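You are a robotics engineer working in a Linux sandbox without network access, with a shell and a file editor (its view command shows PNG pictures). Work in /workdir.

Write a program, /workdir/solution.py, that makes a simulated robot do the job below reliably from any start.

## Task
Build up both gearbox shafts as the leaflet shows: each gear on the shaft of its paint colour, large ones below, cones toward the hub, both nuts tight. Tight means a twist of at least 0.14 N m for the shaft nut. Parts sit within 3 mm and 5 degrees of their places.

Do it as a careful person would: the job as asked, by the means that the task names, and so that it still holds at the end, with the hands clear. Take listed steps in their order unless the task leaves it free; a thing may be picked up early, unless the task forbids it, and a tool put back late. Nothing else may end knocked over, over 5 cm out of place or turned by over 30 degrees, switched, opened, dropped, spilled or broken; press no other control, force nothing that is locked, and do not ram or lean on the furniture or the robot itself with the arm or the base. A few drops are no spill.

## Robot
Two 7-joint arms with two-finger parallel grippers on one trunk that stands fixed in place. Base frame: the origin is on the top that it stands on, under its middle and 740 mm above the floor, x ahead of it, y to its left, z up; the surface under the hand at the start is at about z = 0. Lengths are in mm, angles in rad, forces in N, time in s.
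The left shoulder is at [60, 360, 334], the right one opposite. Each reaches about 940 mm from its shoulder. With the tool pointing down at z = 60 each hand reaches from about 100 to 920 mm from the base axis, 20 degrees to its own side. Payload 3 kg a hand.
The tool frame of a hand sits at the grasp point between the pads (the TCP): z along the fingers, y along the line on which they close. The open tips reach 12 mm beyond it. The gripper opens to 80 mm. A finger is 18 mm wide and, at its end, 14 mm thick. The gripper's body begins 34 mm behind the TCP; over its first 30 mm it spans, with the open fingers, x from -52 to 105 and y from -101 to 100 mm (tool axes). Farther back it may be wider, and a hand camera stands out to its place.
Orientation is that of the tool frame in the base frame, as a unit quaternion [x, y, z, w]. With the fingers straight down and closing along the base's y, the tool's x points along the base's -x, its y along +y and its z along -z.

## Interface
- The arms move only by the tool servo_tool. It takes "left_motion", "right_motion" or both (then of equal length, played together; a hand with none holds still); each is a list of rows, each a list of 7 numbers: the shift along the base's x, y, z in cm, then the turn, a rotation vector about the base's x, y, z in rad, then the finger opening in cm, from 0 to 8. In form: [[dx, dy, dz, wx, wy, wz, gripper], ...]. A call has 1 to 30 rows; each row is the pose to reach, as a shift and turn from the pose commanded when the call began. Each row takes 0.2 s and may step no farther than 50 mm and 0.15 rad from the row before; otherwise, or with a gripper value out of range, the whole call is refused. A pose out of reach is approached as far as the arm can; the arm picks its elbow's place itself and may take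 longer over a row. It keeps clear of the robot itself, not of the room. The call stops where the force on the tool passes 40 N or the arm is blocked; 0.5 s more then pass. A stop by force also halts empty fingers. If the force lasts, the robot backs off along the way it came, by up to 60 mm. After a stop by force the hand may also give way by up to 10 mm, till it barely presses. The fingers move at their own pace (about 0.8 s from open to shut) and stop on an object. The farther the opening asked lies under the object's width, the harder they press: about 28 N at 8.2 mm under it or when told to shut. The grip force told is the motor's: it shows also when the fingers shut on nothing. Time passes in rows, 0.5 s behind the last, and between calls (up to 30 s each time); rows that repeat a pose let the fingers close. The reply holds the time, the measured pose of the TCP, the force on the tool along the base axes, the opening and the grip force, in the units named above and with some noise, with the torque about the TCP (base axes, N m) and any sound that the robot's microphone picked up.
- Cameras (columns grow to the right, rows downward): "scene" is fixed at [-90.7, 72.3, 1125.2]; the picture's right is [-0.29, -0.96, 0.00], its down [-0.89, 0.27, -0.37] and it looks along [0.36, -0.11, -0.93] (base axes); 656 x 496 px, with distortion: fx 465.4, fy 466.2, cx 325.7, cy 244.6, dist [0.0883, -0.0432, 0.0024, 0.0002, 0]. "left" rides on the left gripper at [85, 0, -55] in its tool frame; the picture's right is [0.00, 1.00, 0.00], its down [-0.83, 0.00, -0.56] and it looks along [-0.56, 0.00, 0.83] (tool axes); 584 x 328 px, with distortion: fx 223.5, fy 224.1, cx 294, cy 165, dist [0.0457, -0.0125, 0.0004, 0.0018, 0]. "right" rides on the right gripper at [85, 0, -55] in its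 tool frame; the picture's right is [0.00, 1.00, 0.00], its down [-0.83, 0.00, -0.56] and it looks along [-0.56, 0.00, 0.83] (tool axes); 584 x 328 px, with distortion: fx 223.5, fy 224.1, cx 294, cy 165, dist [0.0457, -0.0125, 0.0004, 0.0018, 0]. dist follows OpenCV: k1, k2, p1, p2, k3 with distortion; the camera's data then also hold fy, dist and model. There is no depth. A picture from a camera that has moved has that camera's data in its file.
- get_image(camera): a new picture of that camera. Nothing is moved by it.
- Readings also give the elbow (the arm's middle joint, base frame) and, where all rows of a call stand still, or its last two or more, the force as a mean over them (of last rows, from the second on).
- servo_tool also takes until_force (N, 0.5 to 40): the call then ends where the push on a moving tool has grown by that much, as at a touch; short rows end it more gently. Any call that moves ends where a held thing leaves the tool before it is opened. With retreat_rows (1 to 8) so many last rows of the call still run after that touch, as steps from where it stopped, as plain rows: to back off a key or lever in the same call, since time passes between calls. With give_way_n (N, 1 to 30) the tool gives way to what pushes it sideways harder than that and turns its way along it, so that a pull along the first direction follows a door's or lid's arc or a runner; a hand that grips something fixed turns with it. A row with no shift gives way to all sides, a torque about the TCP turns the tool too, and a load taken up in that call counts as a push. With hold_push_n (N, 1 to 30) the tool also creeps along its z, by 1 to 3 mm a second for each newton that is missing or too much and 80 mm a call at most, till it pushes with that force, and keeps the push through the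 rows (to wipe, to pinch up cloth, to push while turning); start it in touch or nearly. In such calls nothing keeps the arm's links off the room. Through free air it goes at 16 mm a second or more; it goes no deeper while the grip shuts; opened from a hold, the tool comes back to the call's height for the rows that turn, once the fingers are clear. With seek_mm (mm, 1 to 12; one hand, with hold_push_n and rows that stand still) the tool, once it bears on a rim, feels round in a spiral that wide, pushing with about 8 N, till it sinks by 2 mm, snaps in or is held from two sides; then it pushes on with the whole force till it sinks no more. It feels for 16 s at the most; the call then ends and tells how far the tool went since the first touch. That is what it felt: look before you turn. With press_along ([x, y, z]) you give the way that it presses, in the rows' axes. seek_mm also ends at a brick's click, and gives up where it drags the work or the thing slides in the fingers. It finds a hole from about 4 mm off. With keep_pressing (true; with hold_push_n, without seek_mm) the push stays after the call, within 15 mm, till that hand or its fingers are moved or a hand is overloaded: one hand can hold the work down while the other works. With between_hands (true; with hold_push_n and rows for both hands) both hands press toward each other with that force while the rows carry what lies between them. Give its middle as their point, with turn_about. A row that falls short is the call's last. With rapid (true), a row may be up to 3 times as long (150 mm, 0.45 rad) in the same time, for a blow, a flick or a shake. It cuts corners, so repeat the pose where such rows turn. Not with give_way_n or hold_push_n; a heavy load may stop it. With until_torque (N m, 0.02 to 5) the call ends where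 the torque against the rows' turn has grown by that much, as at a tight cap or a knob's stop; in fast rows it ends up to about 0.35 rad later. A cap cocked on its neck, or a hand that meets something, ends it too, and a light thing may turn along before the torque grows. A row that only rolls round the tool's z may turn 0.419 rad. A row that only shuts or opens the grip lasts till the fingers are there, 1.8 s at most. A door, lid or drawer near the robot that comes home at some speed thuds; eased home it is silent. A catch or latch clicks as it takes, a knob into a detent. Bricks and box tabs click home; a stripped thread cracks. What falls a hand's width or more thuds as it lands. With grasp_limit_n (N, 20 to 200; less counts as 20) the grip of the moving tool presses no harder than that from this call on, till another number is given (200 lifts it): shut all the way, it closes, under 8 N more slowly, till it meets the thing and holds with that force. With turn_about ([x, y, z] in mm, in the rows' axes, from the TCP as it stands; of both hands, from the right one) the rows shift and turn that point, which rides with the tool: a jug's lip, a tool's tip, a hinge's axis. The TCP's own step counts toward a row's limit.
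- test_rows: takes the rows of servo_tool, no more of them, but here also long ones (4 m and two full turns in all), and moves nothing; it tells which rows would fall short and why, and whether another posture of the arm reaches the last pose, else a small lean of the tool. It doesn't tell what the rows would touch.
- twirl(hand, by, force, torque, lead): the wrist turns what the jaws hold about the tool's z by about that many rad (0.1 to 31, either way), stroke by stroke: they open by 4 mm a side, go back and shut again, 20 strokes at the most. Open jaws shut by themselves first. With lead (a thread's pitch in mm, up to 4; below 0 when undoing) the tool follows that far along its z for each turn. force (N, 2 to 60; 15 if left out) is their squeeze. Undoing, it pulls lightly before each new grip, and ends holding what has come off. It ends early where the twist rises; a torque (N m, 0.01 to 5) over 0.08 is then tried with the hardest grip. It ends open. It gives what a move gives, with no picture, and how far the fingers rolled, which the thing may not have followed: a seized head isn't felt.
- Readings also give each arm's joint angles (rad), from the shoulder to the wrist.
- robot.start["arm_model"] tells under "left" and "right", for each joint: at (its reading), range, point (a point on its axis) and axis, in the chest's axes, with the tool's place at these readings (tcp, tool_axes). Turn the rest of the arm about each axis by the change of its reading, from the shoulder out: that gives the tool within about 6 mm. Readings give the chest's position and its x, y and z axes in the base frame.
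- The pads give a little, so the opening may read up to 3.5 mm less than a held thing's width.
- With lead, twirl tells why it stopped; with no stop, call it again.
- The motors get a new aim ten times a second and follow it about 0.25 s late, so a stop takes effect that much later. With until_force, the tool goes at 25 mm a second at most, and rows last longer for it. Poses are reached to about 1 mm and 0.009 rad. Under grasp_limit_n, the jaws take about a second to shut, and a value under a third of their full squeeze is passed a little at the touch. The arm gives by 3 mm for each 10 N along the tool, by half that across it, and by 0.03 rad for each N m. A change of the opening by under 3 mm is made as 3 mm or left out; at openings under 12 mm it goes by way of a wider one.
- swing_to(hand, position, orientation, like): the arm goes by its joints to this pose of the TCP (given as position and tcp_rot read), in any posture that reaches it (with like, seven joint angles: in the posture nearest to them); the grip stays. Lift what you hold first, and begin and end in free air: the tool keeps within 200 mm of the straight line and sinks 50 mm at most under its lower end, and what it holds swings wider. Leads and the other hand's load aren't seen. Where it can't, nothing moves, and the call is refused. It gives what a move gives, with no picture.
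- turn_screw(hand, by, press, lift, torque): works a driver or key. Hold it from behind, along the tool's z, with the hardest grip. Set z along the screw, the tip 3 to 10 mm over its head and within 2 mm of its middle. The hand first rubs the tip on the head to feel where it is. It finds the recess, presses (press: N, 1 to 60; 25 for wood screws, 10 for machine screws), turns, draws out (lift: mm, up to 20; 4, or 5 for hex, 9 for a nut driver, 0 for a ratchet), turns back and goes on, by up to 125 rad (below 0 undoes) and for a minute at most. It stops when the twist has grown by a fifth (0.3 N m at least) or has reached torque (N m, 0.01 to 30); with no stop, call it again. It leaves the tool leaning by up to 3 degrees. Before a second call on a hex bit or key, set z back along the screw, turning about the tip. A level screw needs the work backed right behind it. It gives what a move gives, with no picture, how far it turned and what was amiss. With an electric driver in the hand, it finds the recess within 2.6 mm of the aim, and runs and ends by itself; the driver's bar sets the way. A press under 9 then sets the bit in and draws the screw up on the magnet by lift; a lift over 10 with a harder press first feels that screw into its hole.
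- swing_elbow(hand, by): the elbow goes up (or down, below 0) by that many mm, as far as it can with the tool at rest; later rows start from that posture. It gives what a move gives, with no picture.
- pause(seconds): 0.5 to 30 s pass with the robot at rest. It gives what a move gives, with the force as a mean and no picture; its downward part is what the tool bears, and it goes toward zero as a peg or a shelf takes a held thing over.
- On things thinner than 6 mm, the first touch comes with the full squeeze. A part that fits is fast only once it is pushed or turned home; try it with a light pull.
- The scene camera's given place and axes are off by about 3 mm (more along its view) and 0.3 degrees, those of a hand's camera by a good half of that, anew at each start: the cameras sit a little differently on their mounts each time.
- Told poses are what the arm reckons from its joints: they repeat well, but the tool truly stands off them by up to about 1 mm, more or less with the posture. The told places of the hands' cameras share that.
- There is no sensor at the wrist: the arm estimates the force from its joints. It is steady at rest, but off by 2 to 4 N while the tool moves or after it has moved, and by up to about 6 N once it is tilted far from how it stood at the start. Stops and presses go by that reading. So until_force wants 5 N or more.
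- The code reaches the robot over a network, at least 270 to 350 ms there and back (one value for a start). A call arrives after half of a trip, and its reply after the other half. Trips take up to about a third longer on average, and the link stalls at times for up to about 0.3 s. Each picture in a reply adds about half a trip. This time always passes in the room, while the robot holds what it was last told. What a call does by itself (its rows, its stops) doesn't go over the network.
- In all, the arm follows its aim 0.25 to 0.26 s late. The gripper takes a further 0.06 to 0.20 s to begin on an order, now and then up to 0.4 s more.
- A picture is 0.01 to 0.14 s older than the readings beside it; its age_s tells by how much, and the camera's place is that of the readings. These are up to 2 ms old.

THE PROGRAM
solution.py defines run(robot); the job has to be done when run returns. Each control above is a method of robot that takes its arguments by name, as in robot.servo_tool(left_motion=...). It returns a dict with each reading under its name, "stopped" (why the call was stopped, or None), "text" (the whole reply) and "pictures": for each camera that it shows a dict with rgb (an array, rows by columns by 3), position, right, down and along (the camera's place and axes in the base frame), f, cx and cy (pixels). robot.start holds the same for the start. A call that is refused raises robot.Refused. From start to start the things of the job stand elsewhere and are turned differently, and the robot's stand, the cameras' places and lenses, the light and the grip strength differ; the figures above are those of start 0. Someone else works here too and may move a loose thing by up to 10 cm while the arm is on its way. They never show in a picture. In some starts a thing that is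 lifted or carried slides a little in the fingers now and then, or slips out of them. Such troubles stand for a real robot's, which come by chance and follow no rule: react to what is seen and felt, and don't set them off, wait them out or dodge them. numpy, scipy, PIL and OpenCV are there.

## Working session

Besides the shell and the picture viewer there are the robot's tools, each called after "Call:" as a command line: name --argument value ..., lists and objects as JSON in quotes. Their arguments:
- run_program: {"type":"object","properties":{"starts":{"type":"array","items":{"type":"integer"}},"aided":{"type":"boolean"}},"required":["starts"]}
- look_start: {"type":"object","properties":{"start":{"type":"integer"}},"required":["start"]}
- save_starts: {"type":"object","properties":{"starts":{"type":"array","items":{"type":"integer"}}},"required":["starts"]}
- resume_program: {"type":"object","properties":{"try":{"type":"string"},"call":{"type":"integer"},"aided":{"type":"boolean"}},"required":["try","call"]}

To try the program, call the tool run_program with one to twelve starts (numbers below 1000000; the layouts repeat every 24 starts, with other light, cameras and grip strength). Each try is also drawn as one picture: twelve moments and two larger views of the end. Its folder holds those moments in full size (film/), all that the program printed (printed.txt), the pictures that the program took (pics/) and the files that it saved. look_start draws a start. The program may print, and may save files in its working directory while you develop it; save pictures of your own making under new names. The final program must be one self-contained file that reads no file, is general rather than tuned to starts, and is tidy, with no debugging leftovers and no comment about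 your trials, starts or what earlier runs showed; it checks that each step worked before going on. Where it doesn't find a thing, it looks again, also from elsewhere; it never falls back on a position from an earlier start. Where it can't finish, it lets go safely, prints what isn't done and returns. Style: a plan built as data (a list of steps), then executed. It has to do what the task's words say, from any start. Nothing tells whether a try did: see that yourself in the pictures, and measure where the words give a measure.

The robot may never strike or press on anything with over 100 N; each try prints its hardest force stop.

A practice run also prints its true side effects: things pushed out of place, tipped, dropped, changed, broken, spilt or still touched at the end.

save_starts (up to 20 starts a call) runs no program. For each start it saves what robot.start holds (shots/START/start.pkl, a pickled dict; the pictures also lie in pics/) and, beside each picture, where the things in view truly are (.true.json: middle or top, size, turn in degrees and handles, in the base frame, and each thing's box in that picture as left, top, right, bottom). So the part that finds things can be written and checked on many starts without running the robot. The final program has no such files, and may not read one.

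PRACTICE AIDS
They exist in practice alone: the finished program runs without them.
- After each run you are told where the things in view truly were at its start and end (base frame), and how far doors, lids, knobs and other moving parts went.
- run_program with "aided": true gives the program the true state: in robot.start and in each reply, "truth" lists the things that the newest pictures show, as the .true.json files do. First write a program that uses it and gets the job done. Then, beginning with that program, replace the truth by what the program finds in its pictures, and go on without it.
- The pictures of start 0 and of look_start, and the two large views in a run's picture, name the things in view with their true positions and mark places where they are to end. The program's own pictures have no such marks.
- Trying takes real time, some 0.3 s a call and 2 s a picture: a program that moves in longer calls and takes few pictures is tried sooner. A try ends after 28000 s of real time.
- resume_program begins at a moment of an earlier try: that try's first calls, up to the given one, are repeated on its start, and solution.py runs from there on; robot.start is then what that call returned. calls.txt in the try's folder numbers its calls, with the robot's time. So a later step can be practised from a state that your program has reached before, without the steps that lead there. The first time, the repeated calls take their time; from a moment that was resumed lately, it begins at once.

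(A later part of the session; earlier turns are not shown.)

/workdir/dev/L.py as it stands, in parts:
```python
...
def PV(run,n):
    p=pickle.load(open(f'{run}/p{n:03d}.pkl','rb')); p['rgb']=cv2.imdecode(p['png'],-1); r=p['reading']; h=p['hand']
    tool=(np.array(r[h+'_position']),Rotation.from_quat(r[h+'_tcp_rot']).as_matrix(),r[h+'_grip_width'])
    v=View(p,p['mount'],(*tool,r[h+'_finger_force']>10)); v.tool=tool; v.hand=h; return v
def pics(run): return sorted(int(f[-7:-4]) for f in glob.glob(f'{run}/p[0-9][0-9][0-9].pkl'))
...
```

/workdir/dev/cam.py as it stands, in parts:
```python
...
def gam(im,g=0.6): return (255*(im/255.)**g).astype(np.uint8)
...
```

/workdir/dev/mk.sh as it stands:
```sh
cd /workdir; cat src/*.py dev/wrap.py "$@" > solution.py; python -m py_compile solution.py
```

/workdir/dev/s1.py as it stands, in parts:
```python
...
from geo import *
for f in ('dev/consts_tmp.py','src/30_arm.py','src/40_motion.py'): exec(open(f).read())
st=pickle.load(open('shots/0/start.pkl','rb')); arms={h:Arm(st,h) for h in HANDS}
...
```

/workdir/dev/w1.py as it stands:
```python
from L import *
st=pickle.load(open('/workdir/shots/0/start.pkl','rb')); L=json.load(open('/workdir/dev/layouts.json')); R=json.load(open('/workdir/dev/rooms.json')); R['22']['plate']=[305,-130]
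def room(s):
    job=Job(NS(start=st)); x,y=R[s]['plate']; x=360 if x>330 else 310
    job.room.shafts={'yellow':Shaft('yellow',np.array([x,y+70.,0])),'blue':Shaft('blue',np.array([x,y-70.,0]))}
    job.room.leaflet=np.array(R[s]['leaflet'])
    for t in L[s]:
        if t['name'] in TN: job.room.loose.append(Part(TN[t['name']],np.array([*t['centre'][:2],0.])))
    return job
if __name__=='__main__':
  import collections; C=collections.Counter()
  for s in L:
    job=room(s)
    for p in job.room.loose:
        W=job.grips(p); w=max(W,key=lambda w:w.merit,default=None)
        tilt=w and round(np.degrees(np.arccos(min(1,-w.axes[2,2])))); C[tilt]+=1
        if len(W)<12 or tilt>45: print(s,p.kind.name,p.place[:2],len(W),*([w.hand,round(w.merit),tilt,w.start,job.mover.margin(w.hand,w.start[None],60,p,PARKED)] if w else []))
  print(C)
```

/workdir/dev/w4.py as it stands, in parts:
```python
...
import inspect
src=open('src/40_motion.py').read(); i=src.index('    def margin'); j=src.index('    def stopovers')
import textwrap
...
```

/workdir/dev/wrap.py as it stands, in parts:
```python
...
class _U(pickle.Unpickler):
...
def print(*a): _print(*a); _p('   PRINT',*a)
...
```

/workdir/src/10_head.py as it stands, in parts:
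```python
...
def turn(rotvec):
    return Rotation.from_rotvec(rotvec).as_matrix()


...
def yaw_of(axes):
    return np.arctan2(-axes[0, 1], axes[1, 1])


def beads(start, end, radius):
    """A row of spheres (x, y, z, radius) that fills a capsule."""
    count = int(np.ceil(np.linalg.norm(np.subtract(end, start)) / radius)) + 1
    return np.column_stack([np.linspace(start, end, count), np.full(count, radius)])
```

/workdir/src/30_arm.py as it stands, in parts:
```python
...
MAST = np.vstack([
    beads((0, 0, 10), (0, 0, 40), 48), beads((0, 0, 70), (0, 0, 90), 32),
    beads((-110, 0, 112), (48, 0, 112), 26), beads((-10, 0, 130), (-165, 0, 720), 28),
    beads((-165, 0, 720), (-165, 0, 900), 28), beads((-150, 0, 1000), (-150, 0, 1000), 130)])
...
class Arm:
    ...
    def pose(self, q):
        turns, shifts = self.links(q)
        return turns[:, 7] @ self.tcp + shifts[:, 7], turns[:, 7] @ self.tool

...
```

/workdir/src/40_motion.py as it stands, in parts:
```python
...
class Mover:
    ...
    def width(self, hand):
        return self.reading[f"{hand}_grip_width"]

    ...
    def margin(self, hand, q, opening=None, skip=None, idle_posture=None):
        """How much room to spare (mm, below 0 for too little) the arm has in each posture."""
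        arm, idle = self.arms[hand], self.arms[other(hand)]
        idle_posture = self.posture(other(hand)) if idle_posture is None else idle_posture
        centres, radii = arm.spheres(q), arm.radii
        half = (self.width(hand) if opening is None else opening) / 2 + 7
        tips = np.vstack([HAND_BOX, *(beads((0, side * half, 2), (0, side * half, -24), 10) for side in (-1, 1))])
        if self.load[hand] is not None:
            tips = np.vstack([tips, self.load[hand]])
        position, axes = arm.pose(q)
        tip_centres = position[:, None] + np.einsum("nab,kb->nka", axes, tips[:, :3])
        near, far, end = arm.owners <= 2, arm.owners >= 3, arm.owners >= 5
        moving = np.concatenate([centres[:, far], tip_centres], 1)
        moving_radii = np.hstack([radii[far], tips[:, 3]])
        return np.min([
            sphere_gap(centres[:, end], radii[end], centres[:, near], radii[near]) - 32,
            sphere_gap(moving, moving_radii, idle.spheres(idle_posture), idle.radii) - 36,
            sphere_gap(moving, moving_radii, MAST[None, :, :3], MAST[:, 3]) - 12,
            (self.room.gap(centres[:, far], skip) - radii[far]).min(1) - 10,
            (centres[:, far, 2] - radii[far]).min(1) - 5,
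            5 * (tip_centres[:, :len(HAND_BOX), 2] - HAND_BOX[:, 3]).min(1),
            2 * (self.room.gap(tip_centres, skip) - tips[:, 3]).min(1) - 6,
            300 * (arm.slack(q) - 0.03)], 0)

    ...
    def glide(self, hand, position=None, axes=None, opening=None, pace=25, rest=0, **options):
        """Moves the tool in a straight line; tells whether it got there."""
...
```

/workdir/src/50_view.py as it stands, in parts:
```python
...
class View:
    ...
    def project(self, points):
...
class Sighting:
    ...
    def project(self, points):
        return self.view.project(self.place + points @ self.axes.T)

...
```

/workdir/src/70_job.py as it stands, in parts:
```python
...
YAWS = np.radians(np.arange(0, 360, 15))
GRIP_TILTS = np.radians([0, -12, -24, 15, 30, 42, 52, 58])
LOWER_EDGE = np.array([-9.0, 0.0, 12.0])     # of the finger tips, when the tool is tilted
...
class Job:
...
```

View /workdir/dev/o.png

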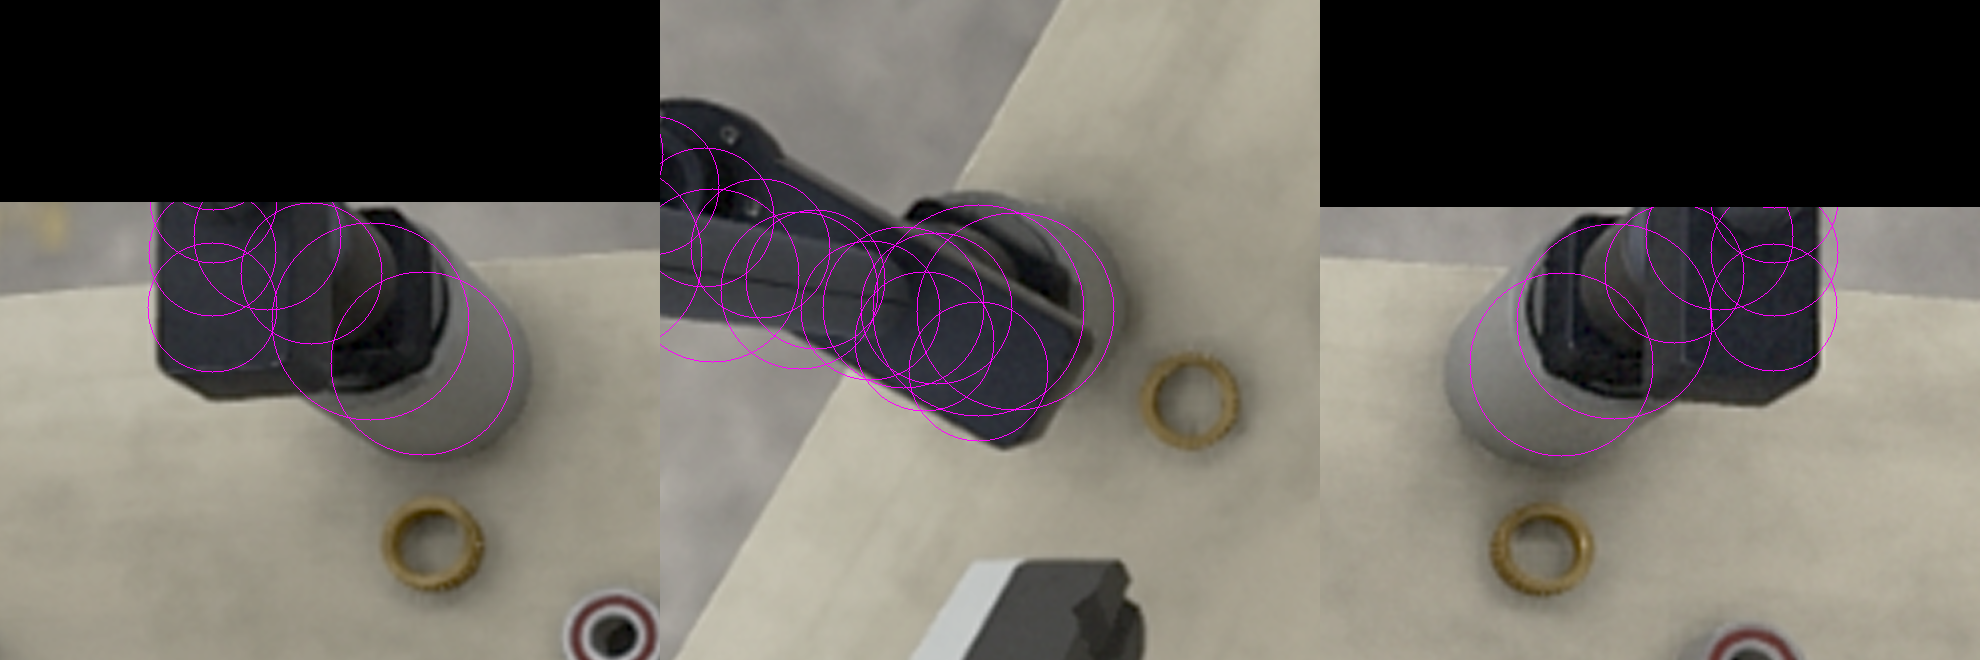

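```bash
cd /workdir && python - <<'EOF'
p='src/30_arm.py'; s=open(p).read()
s=s.replace("beads((0, 0, 10), (0, 0, 40), 48)","beads((0, 0, 10), (0, 0, 35), 55)").replace("(48, 0, 112), 26)","(46, 0, 115), 26)").replace("(-110, 0, 112)","(-110, 0, 115)")
open(p,'w').write(s)
p='src/40_motion.py'; s=open(p).read()
s=s.replace("MAST[:, 3]) - 12","MAST[:, 3]) - 3")
open(p,'w').write(s)
p='src/70_job.py'; s=open(p).read()
s=s.replace("[0, -12, -24, 15, 30, 42, 52, 58]","[0, -14, -27, 15, 30, 42, 52, 58]")
open(p,'w').write(s)
EOF
python dev/w4.py; python dev/w1.py | cut -c1-200 | grep "^8\|^19\|Counter"
```

```text
8 [95.  0.  0.] [('o ring', array([260.,  40.])), ('earing', array([153.,  92.]))]
    left -28 172 [ 97. 151.   7.  19.   2. 385.  75. 120.] [ 1.23  0.36  0.15  2.61  0.91  0.53 -2.77]
    left -24 -173 [ 91. 160.   1.  25.   9. 375.  90. 108.] [ 1.19  0.35  0.25  2.65  1.14  0.37 -2.7 ]
    left 52 0 [113. 161.  -3.   4.  23.  13.  59. 161.] [1.08 0.49 0.08 2.47 1.01 0.96 0.22]
    left 30 -60 [114. 118.  -7.  41.  37. 144.  74. 162.] [1.39 0.42 0.02 2.47 0.25 0.77 0.14]
    right -28 172 [ 94. 160.   7.  19.   2. 385.  75. 112.] [ 1.18  0.36  0.21  2.63  1.17  0.45 -2.76]
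    right -24 172 [ 92. 159.   1.  21.   9. 375.  77. 108.] [ 1.19  0.35  0.25  2.65  1.14  0.37 -2.7 ]
    right 52 0 [114. 161.  -3.   4.  23.  13.  59. 161.] [1.08 0.49 0.08 2.47 1.01 0.96 0.22]
    right 30 60 [114. 113.  -7.  45.  37. 144.  42. 162.] [1.39 0.42 0.02 2.47 0.25 0.77 0.14]
8 synchro hub [ 154. -243.] 42 right 10 52 [ 0.86  0.17 -0.02  2.79  0.05  1.09  0.  ] [59.71]
8 small blue gear [149. 517.] 31 left 13 52 [-1.05  0.19  0.    2.7  -0.    1.15 -0.  ] [84.66]
8 synchro ring [95.  0.] 5 left -14 27 [ 1.3   0.21  0.05  2.59  0.52  0.73 -2.79] [5.19]
19 synchro ring [167. 278.] 1 left -24 52 [ 0.84  0.14  0.28  2.91 -0.47  1.02  0.02] [20.93]
Counter({0: 226, 15: 34, 30: 22, 42: 19, 52: 18, 14: 10, 58: 1, 27: 1})
```

```bash
cd /workdir && grep -n -B14 -A12 "left the tool" runs/032_start83/log.txt | cut -c1-200 | tail -34; grep -n -B6 -A3 "left the tool" runs/032_start84/log.txt | cut -c1-200; tail -5 runs/032_start83/log.txt | cut -c1-200
```

```text
246-    184 pic [ 86.6   -0.1  -54.23]
247-    185  359.2 swing_ r [ 358.9 -333.7  350.2] [-0.2  0.  -2.1] 63.4   
248-    186 pic [ 85.39   0.69 -55.46]
249-    187  361.4 swing_ r [ 484.6 -114.1  349.6] [-0.6 -0.4 -1.1] 63.4   
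--
411-    298  562.6 swing_ l [447.1  48.   82.5] [-0.7 -0.9  0.2] 75.9   
412-   way 22 left 10 yaw 180 tilt 15 [ 0.6   0.38  0.04  2.25  0.22  0.72 -2.68] 
413-    299 pic [ 85.9   -0.26 -53.47]
414-   found 1 [('llow gear', 482, -14, 0.75)]
415-   loc small yellow gear 0.97 [482.62 -14.1    0.  ] [('rked gear', [482.0, -14.0, 14.0], 0, [0.0, 27.0])]
416-    300  568.6 swing_ l [489.8 -15.6 122.4] [-1.9 -0.3  0.8] 75.9   
417-    301  569.8 swing_ l [490.  -15.8  82.9] [-1.6  0.7  1.2] 75.9   
418-   way 81 left 12 yaw -15 tilt 15 [0.68 0.55 0.02 1.95 0.13 0.88 0.34] 
419-    302 pic [ 86.11   0.49 -53.47]
420-   found 1 [('llow gear', 482, -14, 0.69)]
421-   loc small yellow gear 0.96 [481.44 -13.77   0.  ] [('rked gear', [482.0, -14.0, 14.0], 0, [0.0, 27.0])]
422-    303  573.4 servo_ l [482.  -13.7  28.4] [-1.   1.1  0.8] 75.9   
423-    304  575.3 servo_ l [481.8 -13.5  27.7] [-0.2 -0.3  0.8] 58.7   
424-    305  576.6 servo_ l [490.1 -15.5  82.5] [-0.7  0.  -1.5] 58.7   
425:    306  578.2 swing_ l [462.6   9.4 144.5] [-0.9 -0.7  1.3] 34.0 stopped (left hand): the held thing left the tool  
426:   TROUBLE the left arm was stopped: stopped (left hand): the held thing left the tool; the commanded pose is now the measured one
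427:   PRINT Trying again: the left arm was stopped: stopped (left hand): the held thing left the tool; the commanded pose is now the measured one.
428-    307 pic [ 86.06   0.13 -50.78]
429-    308  580.3 servo_ l [461.3   9.6 141.3] [-2.4 -0.4 -0.4] 75.6   
430-    309  581.3 servo_ l [461.3   9.7 141.2] [-2.5 -0.4 -0.3] 75.6   
431-    310  583.8 swing_ r [ 293.1 -593.4  349.8] [-1.2  0.7 -1.7] 63.4   
432-    311 pic [ 85.05   0.77 -55.36]
433-    312  587.8 swing_ l [293.  594.1 349.8] [0.7 0.6 1.1] 75.6   
434-    313 pic [ 85.8   -0.1  -53.73]
435-    314  590.3 swing_ r [ 545.8 -428.2  350.1] [-1.5  0.5 -0.7] 63.4   
436-    315 pic [ 86.16   0.85 -54.69]
437-    316  592.5 swing_ r [ 358.5 -333.9  349.9] [-0.8 -0.7 -2.1] 63.4   
438-    317 pic [ 85.42   0.55 -55.21]
439-    318  594.7 swing_ r [ 483.9 -114.5  350.2] [-0.6 -0.6 -1. ] 63.4   
203-    157 pic [ 85.72   0.11 -53.96]
204-   found 1 [('chro ring', 368, 356, 0.87)]
205-   loc synchro ring 0.78 [367.14 355.79   0.  ] [('chro ring', [368.0, 356.0, 4.0], 0, [0.0, 8.0])]
206-    158  322.0 servo_ l [367.5 355.7  14.7] [-0.8 -1.5  0.8] 62.4   
207-    159  323.9 servo_ l [367.6 355.6  14.7] [-1.1 -1.3  0.4] 46.4   
208-    160  325.3 servo_ l [375.1 353.4  69.6] [-1.2 -1.1 -0.9] 46.4   
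209:    161  327.2 swing_ l [462.4 229.5 164.1] [-1.2 -0.3  0.3] 0.0 stopped (left hand): the held thing left the tool  
210:   TROUBLE the left arm was stopped: stopped (left hand): the held thing left the tool; the commanded pose is now the measured one
211:   PRINT Trying again: the left arm was stopped: stopped (left hand): the held thing left the tool; the commanded pose is now the measured one.
212-    162 pic [ 85.57  -0.26 -53.  ]
213-    163  329.6 servo_ l [462.4 229.6 163.6] [-1.   0.   0.2] 62.8   
214-    164  330.6 servo_ l [462.4 229.6 163.6] [-1.   0.1  0.4] 62.8   
--
321-    239 pic [ 85.64   0.38 -53.9 ]
322-   found 1 [('nchro hub', 260, 354, 0.86)]
323-   loc synchro hub 0.68 [259.67 353.36   0.  ] [('nchro hub', [260.0, 353.0, 11.0], 0, [0.0, 22.0])]
324-    240  473.8 servo_ l [261.9 353.4  22.6] [-0.3  1.3  1.1] 76.0   
325-    241  475.7 servo_ l [262.1 353.4  22.7] [-0.3  1.3  0.9] 59.2   
326-    242  477.1 servo_ l [283.7 353.8  73.9] [-1.1 -0.2 -2.1] 59.2   
327:    243  478.8 swing_ l [350.2 328.4  85.2] [-1.1 -0.3 -0.4] 9.4 stopped (left hand): the held thing left the tool  
328:   TROUBLE the left arm was stopped: stopped (left hand): the held thing left the tool; the commanded pose is now the measured one
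329:   PRINT Trying again: the left arm was stopped: stopped (left hand): the held thing left the tool; the commanded pose is now the measured one.
330-    244 pic [ 86.25   0.59 -53.35]
331-    245  480.9 servo_ l [349.5 329.   85.1] [-0.6 -0.8 -0.2] 76.0   
332-    246  482.1 servo_ l [349.5 329.  119.3] [-0.4 -0.5  0.3] 76.0   
    412  749.5 swing_ l [413.2 260.8 376.4] [-0.3 -1.8  2.2] 75.6   
    413  753.2 swing_ l [238.6 816.2 368.2] [-2.9  0.6  0.5] 75.6   
   found 3 [('shaft nut', 394, -188, 0.87), ('blue gear', 550, 352, 0.87), ('shaft nut', 422, 212, 0.84)]
   TROUBLE no small yellow gear is to be seen
   PRINT Stopped: no small yellow gear is to be seen. Not done: put a small yellow gear on the yellow shaft
```

```bash
cd /workdir && cat > dev/d1.py <<'EOF'
from L import *
run=sys.argv[1]; lo=int(sys.argv[2]); name=sys.argv[3]; ims=[]
for n in pics(run):
    if n<lo: continue
    v=PV(run,n); T=[t for t in v.picture['truth'] if name in t['name'] and t['centre'][2]<60]
    if T:
        t=T[0]; c=np.array(t['centre']); u=v.project(c); d=np.linalg.norm(c-v.centre); print(n,t['centre'],t['tilt'],t['foot_top_z'],round(d))
        k=330/(120/d*224); M=np.array([[k,0,165-k*u[0]],[0,k,165-k*u[1]]])
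        ims.append(gam(cv2.warpAffine(v.rgb.astype(np.uint8)[:,:,::-1].copy(),M,(330,330),flags=cv2.INTER_CUBIC),0.8))
    if len(ims)==6: break
if ims: cv2.imwrite('dev/o.png',np.hstack(ims))
EOF
python dev/d1.py runs/032_start83 307 "small yellow"
```

```text
(no output)
```

View /workdir/dev/o.png

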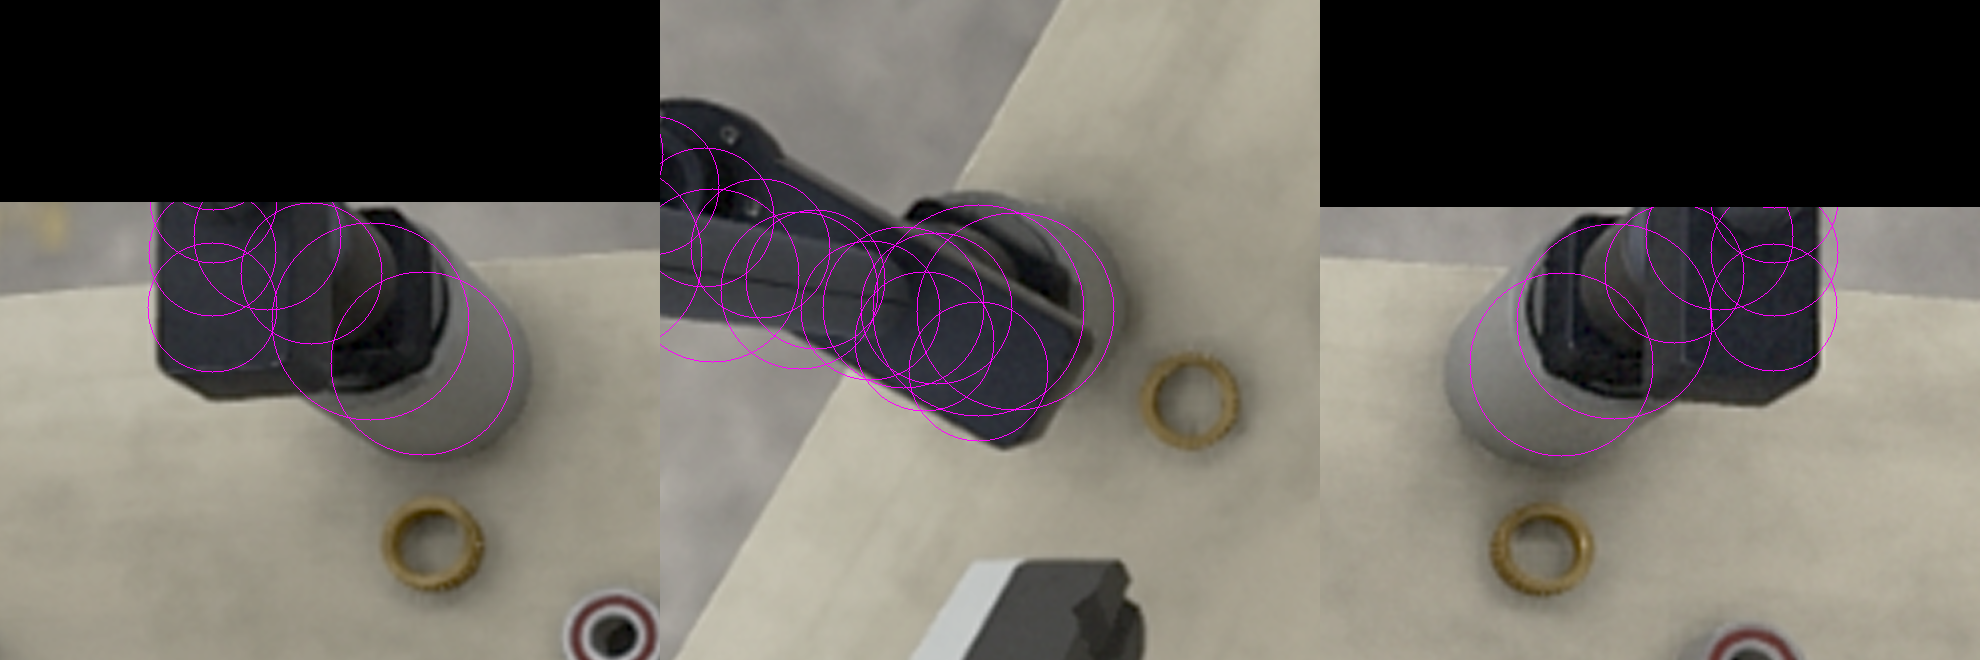

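```bash
cd /workdir && python - <<'EOF'
import sys; sys.path.insert(0,'dev')
from L import *
run='runs/032_start83'
for n in pics(run):
    if n<299 or n>335: continue
    v=PV(run,n); print(n,[(t['centre'],t['tilt'],t['foot_top_z']) for t in v.picture['truth'] if 'small yellow' in t['name']])
ims=[cv2.resize(gam(PV(run,n).rgb.astype(np.uint8)[:,:,::-1].copy(),0.8),None,fx=1.5,fy=1.5) for n in (302,307)]
cv2.imwrite('dev/o.png',np.hstack(ims))
EOF
grep -n "left the tool" -B8 runs/032_start83/log.txt | head -12 | cut -c1-160; cat runs/032_start83/printed.txt | head -20
```

```text
299 [([482.0, -14.0, 14.0], 0, [0.0, 27.0])]
302 [([482.0, -14.0, 14.0], 0, [0.0, 27.0])]
307 []
311 []
313 []
315 []
317 []
319 []
321 []
325 []
327 []
329 []
331 []
335 []
227-    170 pic [ 85.88   0.53 -54.09]
228-   found 2 [('chro ring', 284, 378, 0.84), ('chro ring', 224, 292, 0.68)]
229-   loc synchro ring 0.57 [223.53 290.61   0.  ] [('chro ring', [224.0, 291.0, 4.0], 0, [0.0, 8.0])]
230-   loc synchro ring 0.65 [284.27 377.05   0.  ] [('chro ring', [284.0, 377.0, 4.0], 0, [0.0, 8.0])]
231-    171  339.4 servo_ l [283.3 376.7  16.9] [-1.   2.1  2.9] 61.7   
232-    172  341.1 servo_ l [283.4 376.6  16.8] [-0.5 -0.9  0.7] 46.9   
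233-    173  342.5 servo_ l [297.2 376.1  69.4] [-1.7 -0.5 -0.4] 46.9   
234-    174  344.3 swing_ l [397.  323.5 107.4] [-2.2  0.5  0.9] 46.9   
235:    175  345.9 swing_ l [425.  253.3 120.2] [-0.7 -0.1  0.6] 0.0 stopped (left hand): the held thing left the tool  
236:   TROUBLE the left arm was stopped: stopped (left hand): the held thing left the tool; the commanded pose is now the measured one
237:   PRINT Trying again: the left arm was stopped: stopped (left hand): the held thing left the tool; the commanded pose is now the measured one.
--
Trying again: the left arm was stopped: stopped (left hand): the held thing left the tool; the commanded pose is now the measured one.
Trying again: the left arm was stopped: stopped (left hand): the held thing left the tool; the commanded pose is now the measured one.
Stopped: no small yellow gear is to be seen. Not done: put a small yellow gear on the yellow shaft
```

View /workdir/dev/o.png

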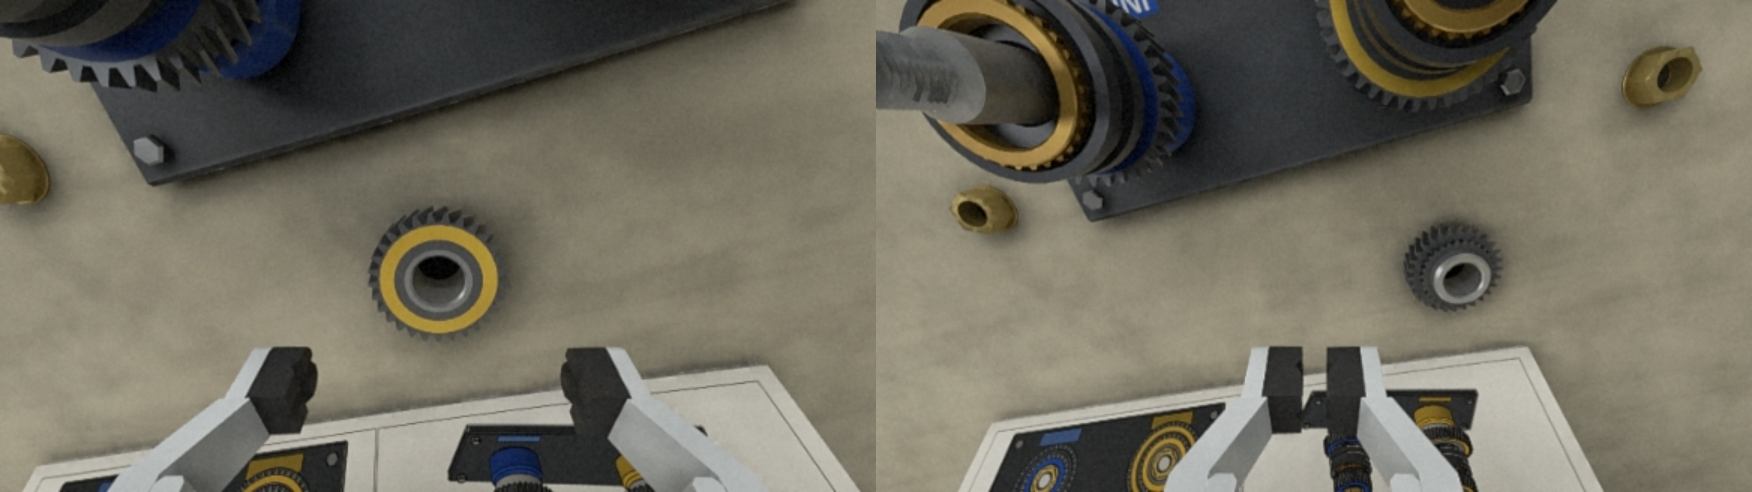

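View /workdir/runs/032_start83/film.png

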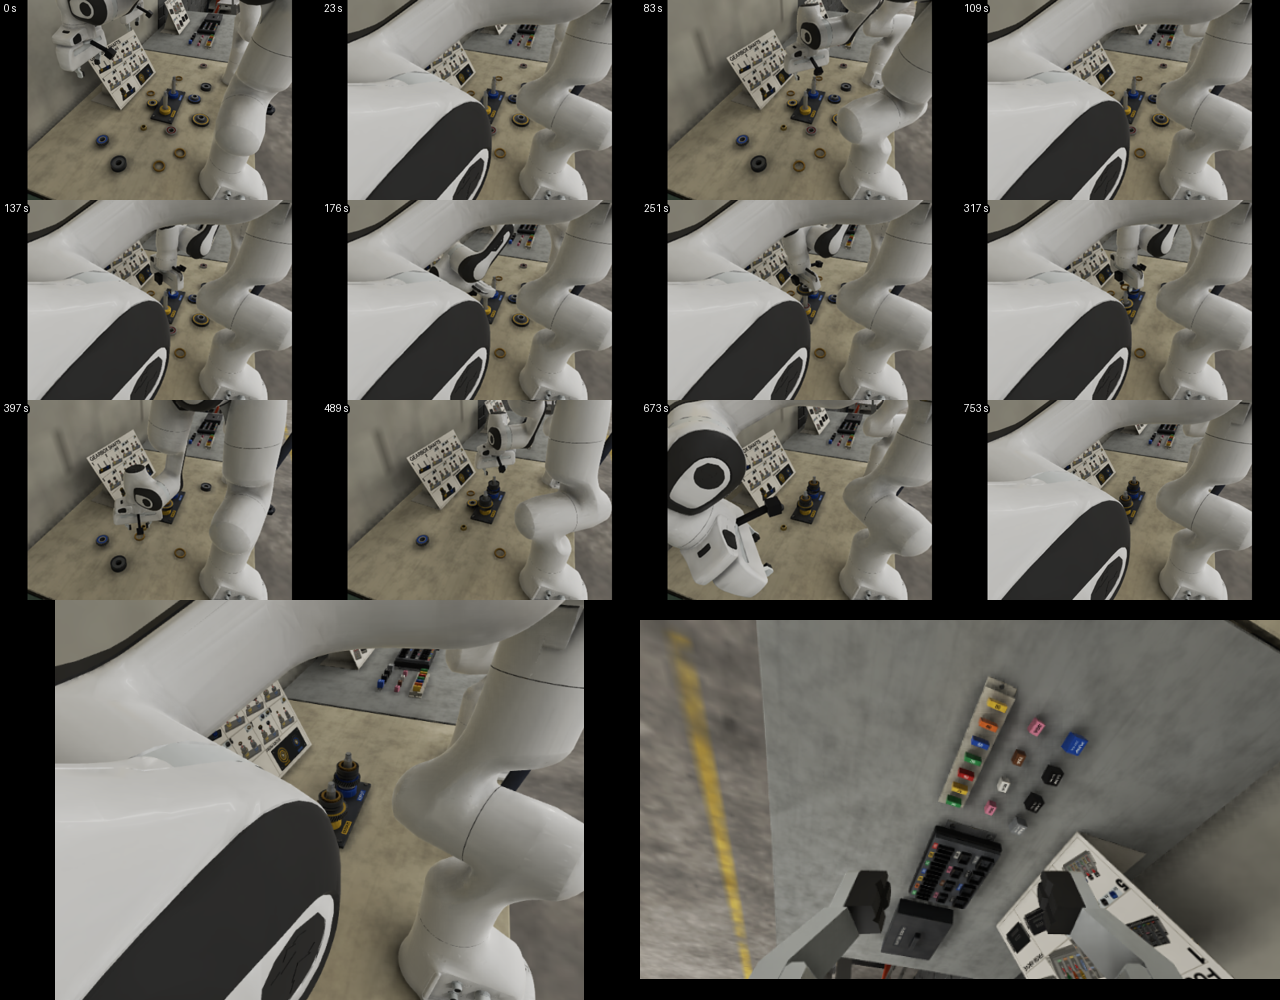

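```bash
cd /workdir && grep -n -A60 "## put a shaft nut on the blue" runs/032_start82/log.txt | cut -c1-250 | grep -v "pic \[\|way \|found\|loc " | tail -42; grep -n -A16 "## tighten" runs/032_start82/log.txt | head -20 | cut -c1-250
```

```text
451:## put a shaft nut on the blue shaft call 311 42
452-    312  775.8 servo_ l [360.3 180.3 168.3] [-0.8  0.8  0.9] 39.7   
453-    313  779.6 swing_ l [492.   47.3  70.6] [-0.2  1.4 -0.6] 39.7   
458-    315  783.3 servo_ l [491.2  48.4  15.2] [-0.8  0.4  0.8] 39.7   
459-    316  784.8 servo_ l [491.6  47.9  15.5] [ 0.5 -0.4  0.6] 0.0   
460-    317  786.4 servo_ l [491.6  47.9  15.5] [ 0.5 -0.4  0.6] 40.1   
461-    318  787.9 servo_ l [492.   47.2  70.4] [-1.4  1.   1.3] 40.1   
462-    319  789.1 swing_ l [491.9  47.3  70.3] [-1.   1.8  1.6] 40.1   
467-    321  794.3 swing_ l [545.3 112.   70.5] [-0.1  0.4  0.8] 40.1   
472-    323  798.2 servo_ l [544.2 111.4  15.5] [ 0.9  0.4 -1.6] 40.1   
473-    324  799.4 servo_ l [544.1 111.4  15.6] [ 0.6  0.3 -0.2] 26.8   
474-    325  800.9 servo_ l [544.6 112.1  70.7] [ 1.8 -0.9 -0.8] 26.8   
475-    326  802.2 swing_ l [544.9 112.  110.4] [-0.7 -0.3 -0.8] 26.8   
476-    327  804.1 swing_ l [359.2  39.7 173.8] [-0.3  0.9 -0.8] 26.8   
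479-   fit shaft nut [ 0.22  0.44  0.41 -0.   -0.  ] 0.88 [359.79  39.72 158.62] [('shaft nut', [360.0, 40.0, 165.0], 0, [158.0, 172.0]), ('rked gear', [360.0, 40.0, 109.0], 0, [95.0, 123.0])]
480-   fit shaft nut [ 0.3   0.44  0.38 -0.   -0.01] 0.87 [359.87  39.63 158.58] [('shaft nut', [360.0, 40.0, 165.0], 0, [158.0, 172.0]), ('rked gear', [360.0, 40.0, 109.0], 0, [95.0, 123.0])]
481-    329  806.0 servo_ l [359.6  39.9 158.2] [0.1 0.6 1. ] 26.8   
482-    330  807.7 servo_ l [359.9  40.  147.5] [0.2 0.1 0.7] 26.4 stopped in row 1 (left hand): FORCE  
483-    331  808.9 servo_ l [359.   39.4 147.6] [0.9 0.3 1.4] 40.5   
484-    332  810.0 servo_ l [358.8  39.7 169.1] [ 0.5  1.4 -0.7] 40.5   
485-## tighten that shaft nut call 332 44
486-    333  811.5 servo_ l [358.8  39.6 168.9] [1.3 0.9 0.6] 20.5   
487-    334  813.2 servo_ l [359.   39.5 157.8] [-0.2 -1.1  2.2] 20.5 stopped in row 1 (left hand): FORCE  
488-    335  814.4 swing_ l [360.1  40.2 167.6] [ 0.6  2.  -0.6] 20.5   
490-    336  815.5 servo_ l [360.1  40.1 167.6] [ 0.7  2.1 -0.7] 20.5   
491-    337  817.0 servo_ l [360.   40.2 167.9] [1.6 2.  0.3] 40.5   
492-    338  818.1 servo_ l [359.8  40.2 148.4] [0.5 1.1 0.8] 40.5   
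493-    339  870.6 twirl l [360.1  40.  144.6] [-0.2 -0.7  0.8] 41.6 [0.18, 0.16, 0.01] 14.992   
494-    340  931.7 twirl l [360.  40. 140.] [-2.4  0.9  2.2] 37.6 [0.05, -0.14, -0.06] 14.992   
495-    341  977.9 twirl l [359.9  40.3 138.4] [-0.3  0.4  0.7] 37.2 [0.2, 0.13, -0.14] 7.924 the twist at the wrist rose to the torque asked for  
496-    342  985.7 twirl l [360.   39.8 138.4] [ 0.5  0.4 -2.2] 37.6 [-0.06, 0.21, 0.09] 0.995   
497-    343  997.5 twirl l [360.3  40.1 138.2] [0.  0.8 0.1] 37.8 [0.03, 0.1, -0.13] 0.017 the twist at the wrist rose to the torque asked for  
498-    344  998.7 servo_ l [359.3  39.9 168.4] [-0.3  0.9 -0.2] 37.8   
499-    345 1000.3 servo_ l [359.4  40.1 168.3] [-0.1  0.9 -0.3] 19.8   
500-    346 1002.3 servo_ l [359.7  39.7 148.8] [-1.5 -0.6  1.2] 19.8 stopped in row 1 (left hand): FORCE  
501-    347 1005.4 swing_ l [359.8  40.4 168.4] [-1.2  2.1  0.6] 19.8   
503-    348 1006.4 servo_ l [359.7  40.4 168.3] [-1.1  2.   0.5] 19.8   
505-    350 1009.8 swing_ l [508.2 454.8 338.8] [-1.3  0.8 -0.6] 19.8   
506-    351 1013.2 swing_ l [238.1 816.3 368.7] [-0.8  1.   0. ] 19.8   
431:## tighten that shaft nut call 294 42
432-    295  580.7 servo_ l [360.4 180.3 168.9] [-1.1 -0.8  1.2] 19.6   
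433-    296  582.5 servo_ l [360.4 180.4 157.8] [0.  0.3 0.3] 19.6 stopped in row 1 (left hand): FORCE  
434-    297  583.6 swing_ l [360.1 180.7 168. ] [-0.6 -2.  -0.3] 19.6   
435-   way 24 left 36 yaw -31 tilt 0 [ 0.54 -0.28  0.    2.88  0.    0.55 -0.  ] 
436-    298  584.7 servo_ l [360.2 180.6 167.9] [-0.5 -2.2 -0.3] 19.6   
437-    299  586.2 servo_ l [360.1 180.6 167.9] [-0.6 -2.1 -0.2] 39.5   
438-    300  587.3 servo_ l [359.9 180.5 148.4] [0.  0.  0.1] 39.5   
439-    301  641.2 twirl l [360.6 180.1 143.9] [-1.2 -0.1  1.4] 37.6 [0.11, 0.01, -0.02] 14.992   
440-    302  703.8 twirl l [360.3 179.9 139.5] [ 0.9  1.8 -0.2] 37.6 [-0.06, 0.34, 0.0] 14.992   
441-    303  741.2 twirl l [360.3 179.8 137.6] [-0.4  1.   2.1] 37.8 [0.07, 0.19, -0.06] 7.261 the twist at the wrist rose to the torque asked for  
442-    304  752.7 twirl l [360.6 180.  137.6] [0.3 0.  0.1] 37.8 [0.08, 0.23, 0.05] 0.017 the twist at the wrist rose to the torque asked for  
443-    305  764.6 twirl l [360.7 180.3 137.5] [0.3 1.  1.4] 37.6 [-0.1, 0.24, -0.03] 0.035 the twist at the wrist rose to the torque asked for  
444-    306  765.9 servo_ l [360.  180.2 168.3] [ 1.6  1.6 -0.3] 37.6   
445-    307  767.0 servo_ l [360.  180.  168.4] [ 1.7  1.5 -0.5] 19.8   
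446-    308  769.0 servo_ l [360.2 180.3 148.8] [ 1.  -0.2  0.2] 19.8 stopped in row 1 (left hand): FORCE  
447-    309  772.8 swing_ l [360.3 180.3 168.3] [-0.8  0.8  0.9] 19.8   
--
485:## tighten that shaft nut call 332 44
486-    333  811.5 servo_ l [358.8  39.6 168.9] [1.3 0.9 0.6] 20.5   
```

```bash
cd /workdir && cat > dev/x2.py <<'EOF'
def run(robot):
    S=_U(open('/workdir/runs/032_start82/s332.pkl','rb')).load()
    robot.start={**S['start'],**robot.start}
    job=Job(robot); m=job.mover; h='left'; m.asked[h]=m.width(h)
    def turned():
        r=robot.get_image(camera=h); return [{k:v for k,v in t.items() if k in('centre','turn','turned','yaw','turn_deg')} for t in r['truth'] if 'nut' in t['name'] and abs(t['centre'][1]-40)<9],r
    t,r=turned(); print([x for x in r['truth'] if 'nut' in x['name']][:1])
    m.glide(h,opening=0); P,R=m.aim[h]
    for i in range(0,14):
        m.glide(h,P,R@turn([0,0,0.03*i]),rest=4); r=m.reading
        print(i,round(yaw_of(m.pose(h)[1]),3),r[h+'_wrist_torque'][2],m.width(h),r[h+'_finger_force'],r.get('sound'),turned()[0] if i%2 else '')
        if r[h+'_wrist_torque'][2]>0.5: break
    m.glide(h,opening=40); print(turned()[0])
EOF
sh dev/mk.sh dev/x2.py
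```

```text
(no output)
```

Call:
resume_program --try "032_start82" --call 341 --aided true

```text
start 82: the program ran to its end; ended at 1011 s after 25 calls; force stops 0; side effects: none; picture: runs/038_start82/film.png
truly, at the start (base frame, mm): ball bearing middle [230.0, 571.0, 7.0], turned -22.0 degrees; large yellow marked gear middle [377.0, 306.0, 14.0], turned -87.0 degrees; brass synchro ring middle [276.0, 104.0, 4.0], turned -150.0 degrees; synchro hub middle [264.0, 295.0, 11.0], turned -152.0 degrees; brass synchro ring middle [493.0, 523.0, 4.0], turned -91.0 degrees; small yellow marked gear middle [365.0, -149.0, 14.0], turned 156.0 degrees; large blue marked gear middle [471.0, -155.0, 14.0], turned 27.0 degrees; brass synchro ring middle [196.0, 192.0, 4.0], turned -5.0 degrees; synchro hub middle [487.0, 169.0, 11.0], turned 8.0 degrees; brass synchro ring middle [421.0, -341.0, 4.0], turned -177.0 degrees; small blue marked gear middle [486.0, 349.0, 14.0], turned 164.0 degrees; shaft nut middle [492.0, 48.0, 7.0], turned 3.0 degrees; shaft nut middle [237.0, -25.0, 7.0], turned -178.0 degrees; leaflet middle [692.0, 140.0, 133.0], turned -88.0 degrees
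truly, at the end (base frame, mm): ball bearing middle [360.0, 40.0, 47.0], turned -112.0 degrees; large yellow marked gear middle [360.0, 180.0, 68.0], turned -148.0 degrees; brass synchro ring middle [360.0, 39.0, 99.0], turned -97.0 degrees; synchro hub middle [360.0, 40.0, 88.0], turned -25.0 degrees; small yellow marked gear middle [360.0, 180.0, 109.0], turned 142.0 degrees; large blue marked gear middle [360.0, 40.0, 68.0], turned 39.0 degrees; brass synchro ring middle [360.0, 180.0, 99.0], turned -63.0 degrees; synchro hub middle [360.0, 180.0, 88.0], turned 141.0 degrees; small blue marked gear middle [360.0, 40.0, 109.0], turned 162.0 degrees; shaft nut middle [360.0, 40.0, 130.0], turned -39.0 degrees; shaft nut middle [360.0, 180.0, 130.0], turned 0.0 degrees; leaflet middle [692.0, 140.0, 133.0], turned -88.0 degrees
[{'name': 'shaft nut', 'centre': [360.0, 40.0, 130.0], 'size': [31.0, 31.0, 13.0], 'yaw': -39.0, 'tilt': 0, 'foot_top_z': [123.0, 136.0]}]
0 -1.251 0.09 23.8 29.0 None 
1 -1.27 0.5 24.1 28.9 None [{'centre': [360.0, 40.0, 130.0], 'yaw': -39.0}]
2 -1.307 0.42 24.5 29.4 None 
3 -1.337 0.32 24.9 28.9 None [{'centre': [360.0, 40.0, 130.0], 'yaw': -39.0}]
4 -1.368 0.46 25.1 29.2 None 
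5 -1.399 0.44 25.5 29.0 None [{'centre': [360.0, 40.0, 130.0], 'yaw': -39.0}]
6 -1.423 0.49 25.6 29.0 None 
7 -1.463 0.3 26.0 29.1 None [{'centre': [360.0, 40.0, 130.0], 'yaw': -39.0}]
8 -1.489 0.34 26.2 28.9 None 
9 -1.518 0.27 26.2 29.1 None [{'centre': [360.0, 40.0, 130.0], 'yaw': -39.0}]
10 -1.555 0.11 26.4 28.9 None 
11 -1.579 0.25 26.6 28.9 None [{'centre': [360.0, 40.0, 130.0], 'yaw': -39.0}]
12 -1.615 0.14 26.8 28.4 None 
13 -1.643 0.16 26.8 29.2 None [{'centre': [360.0, 40.0, 130.0], 'yaw': -39.0}]
[{'centre': [360.0, 40.0, 130.0], 'yaw': -39.0}]
```

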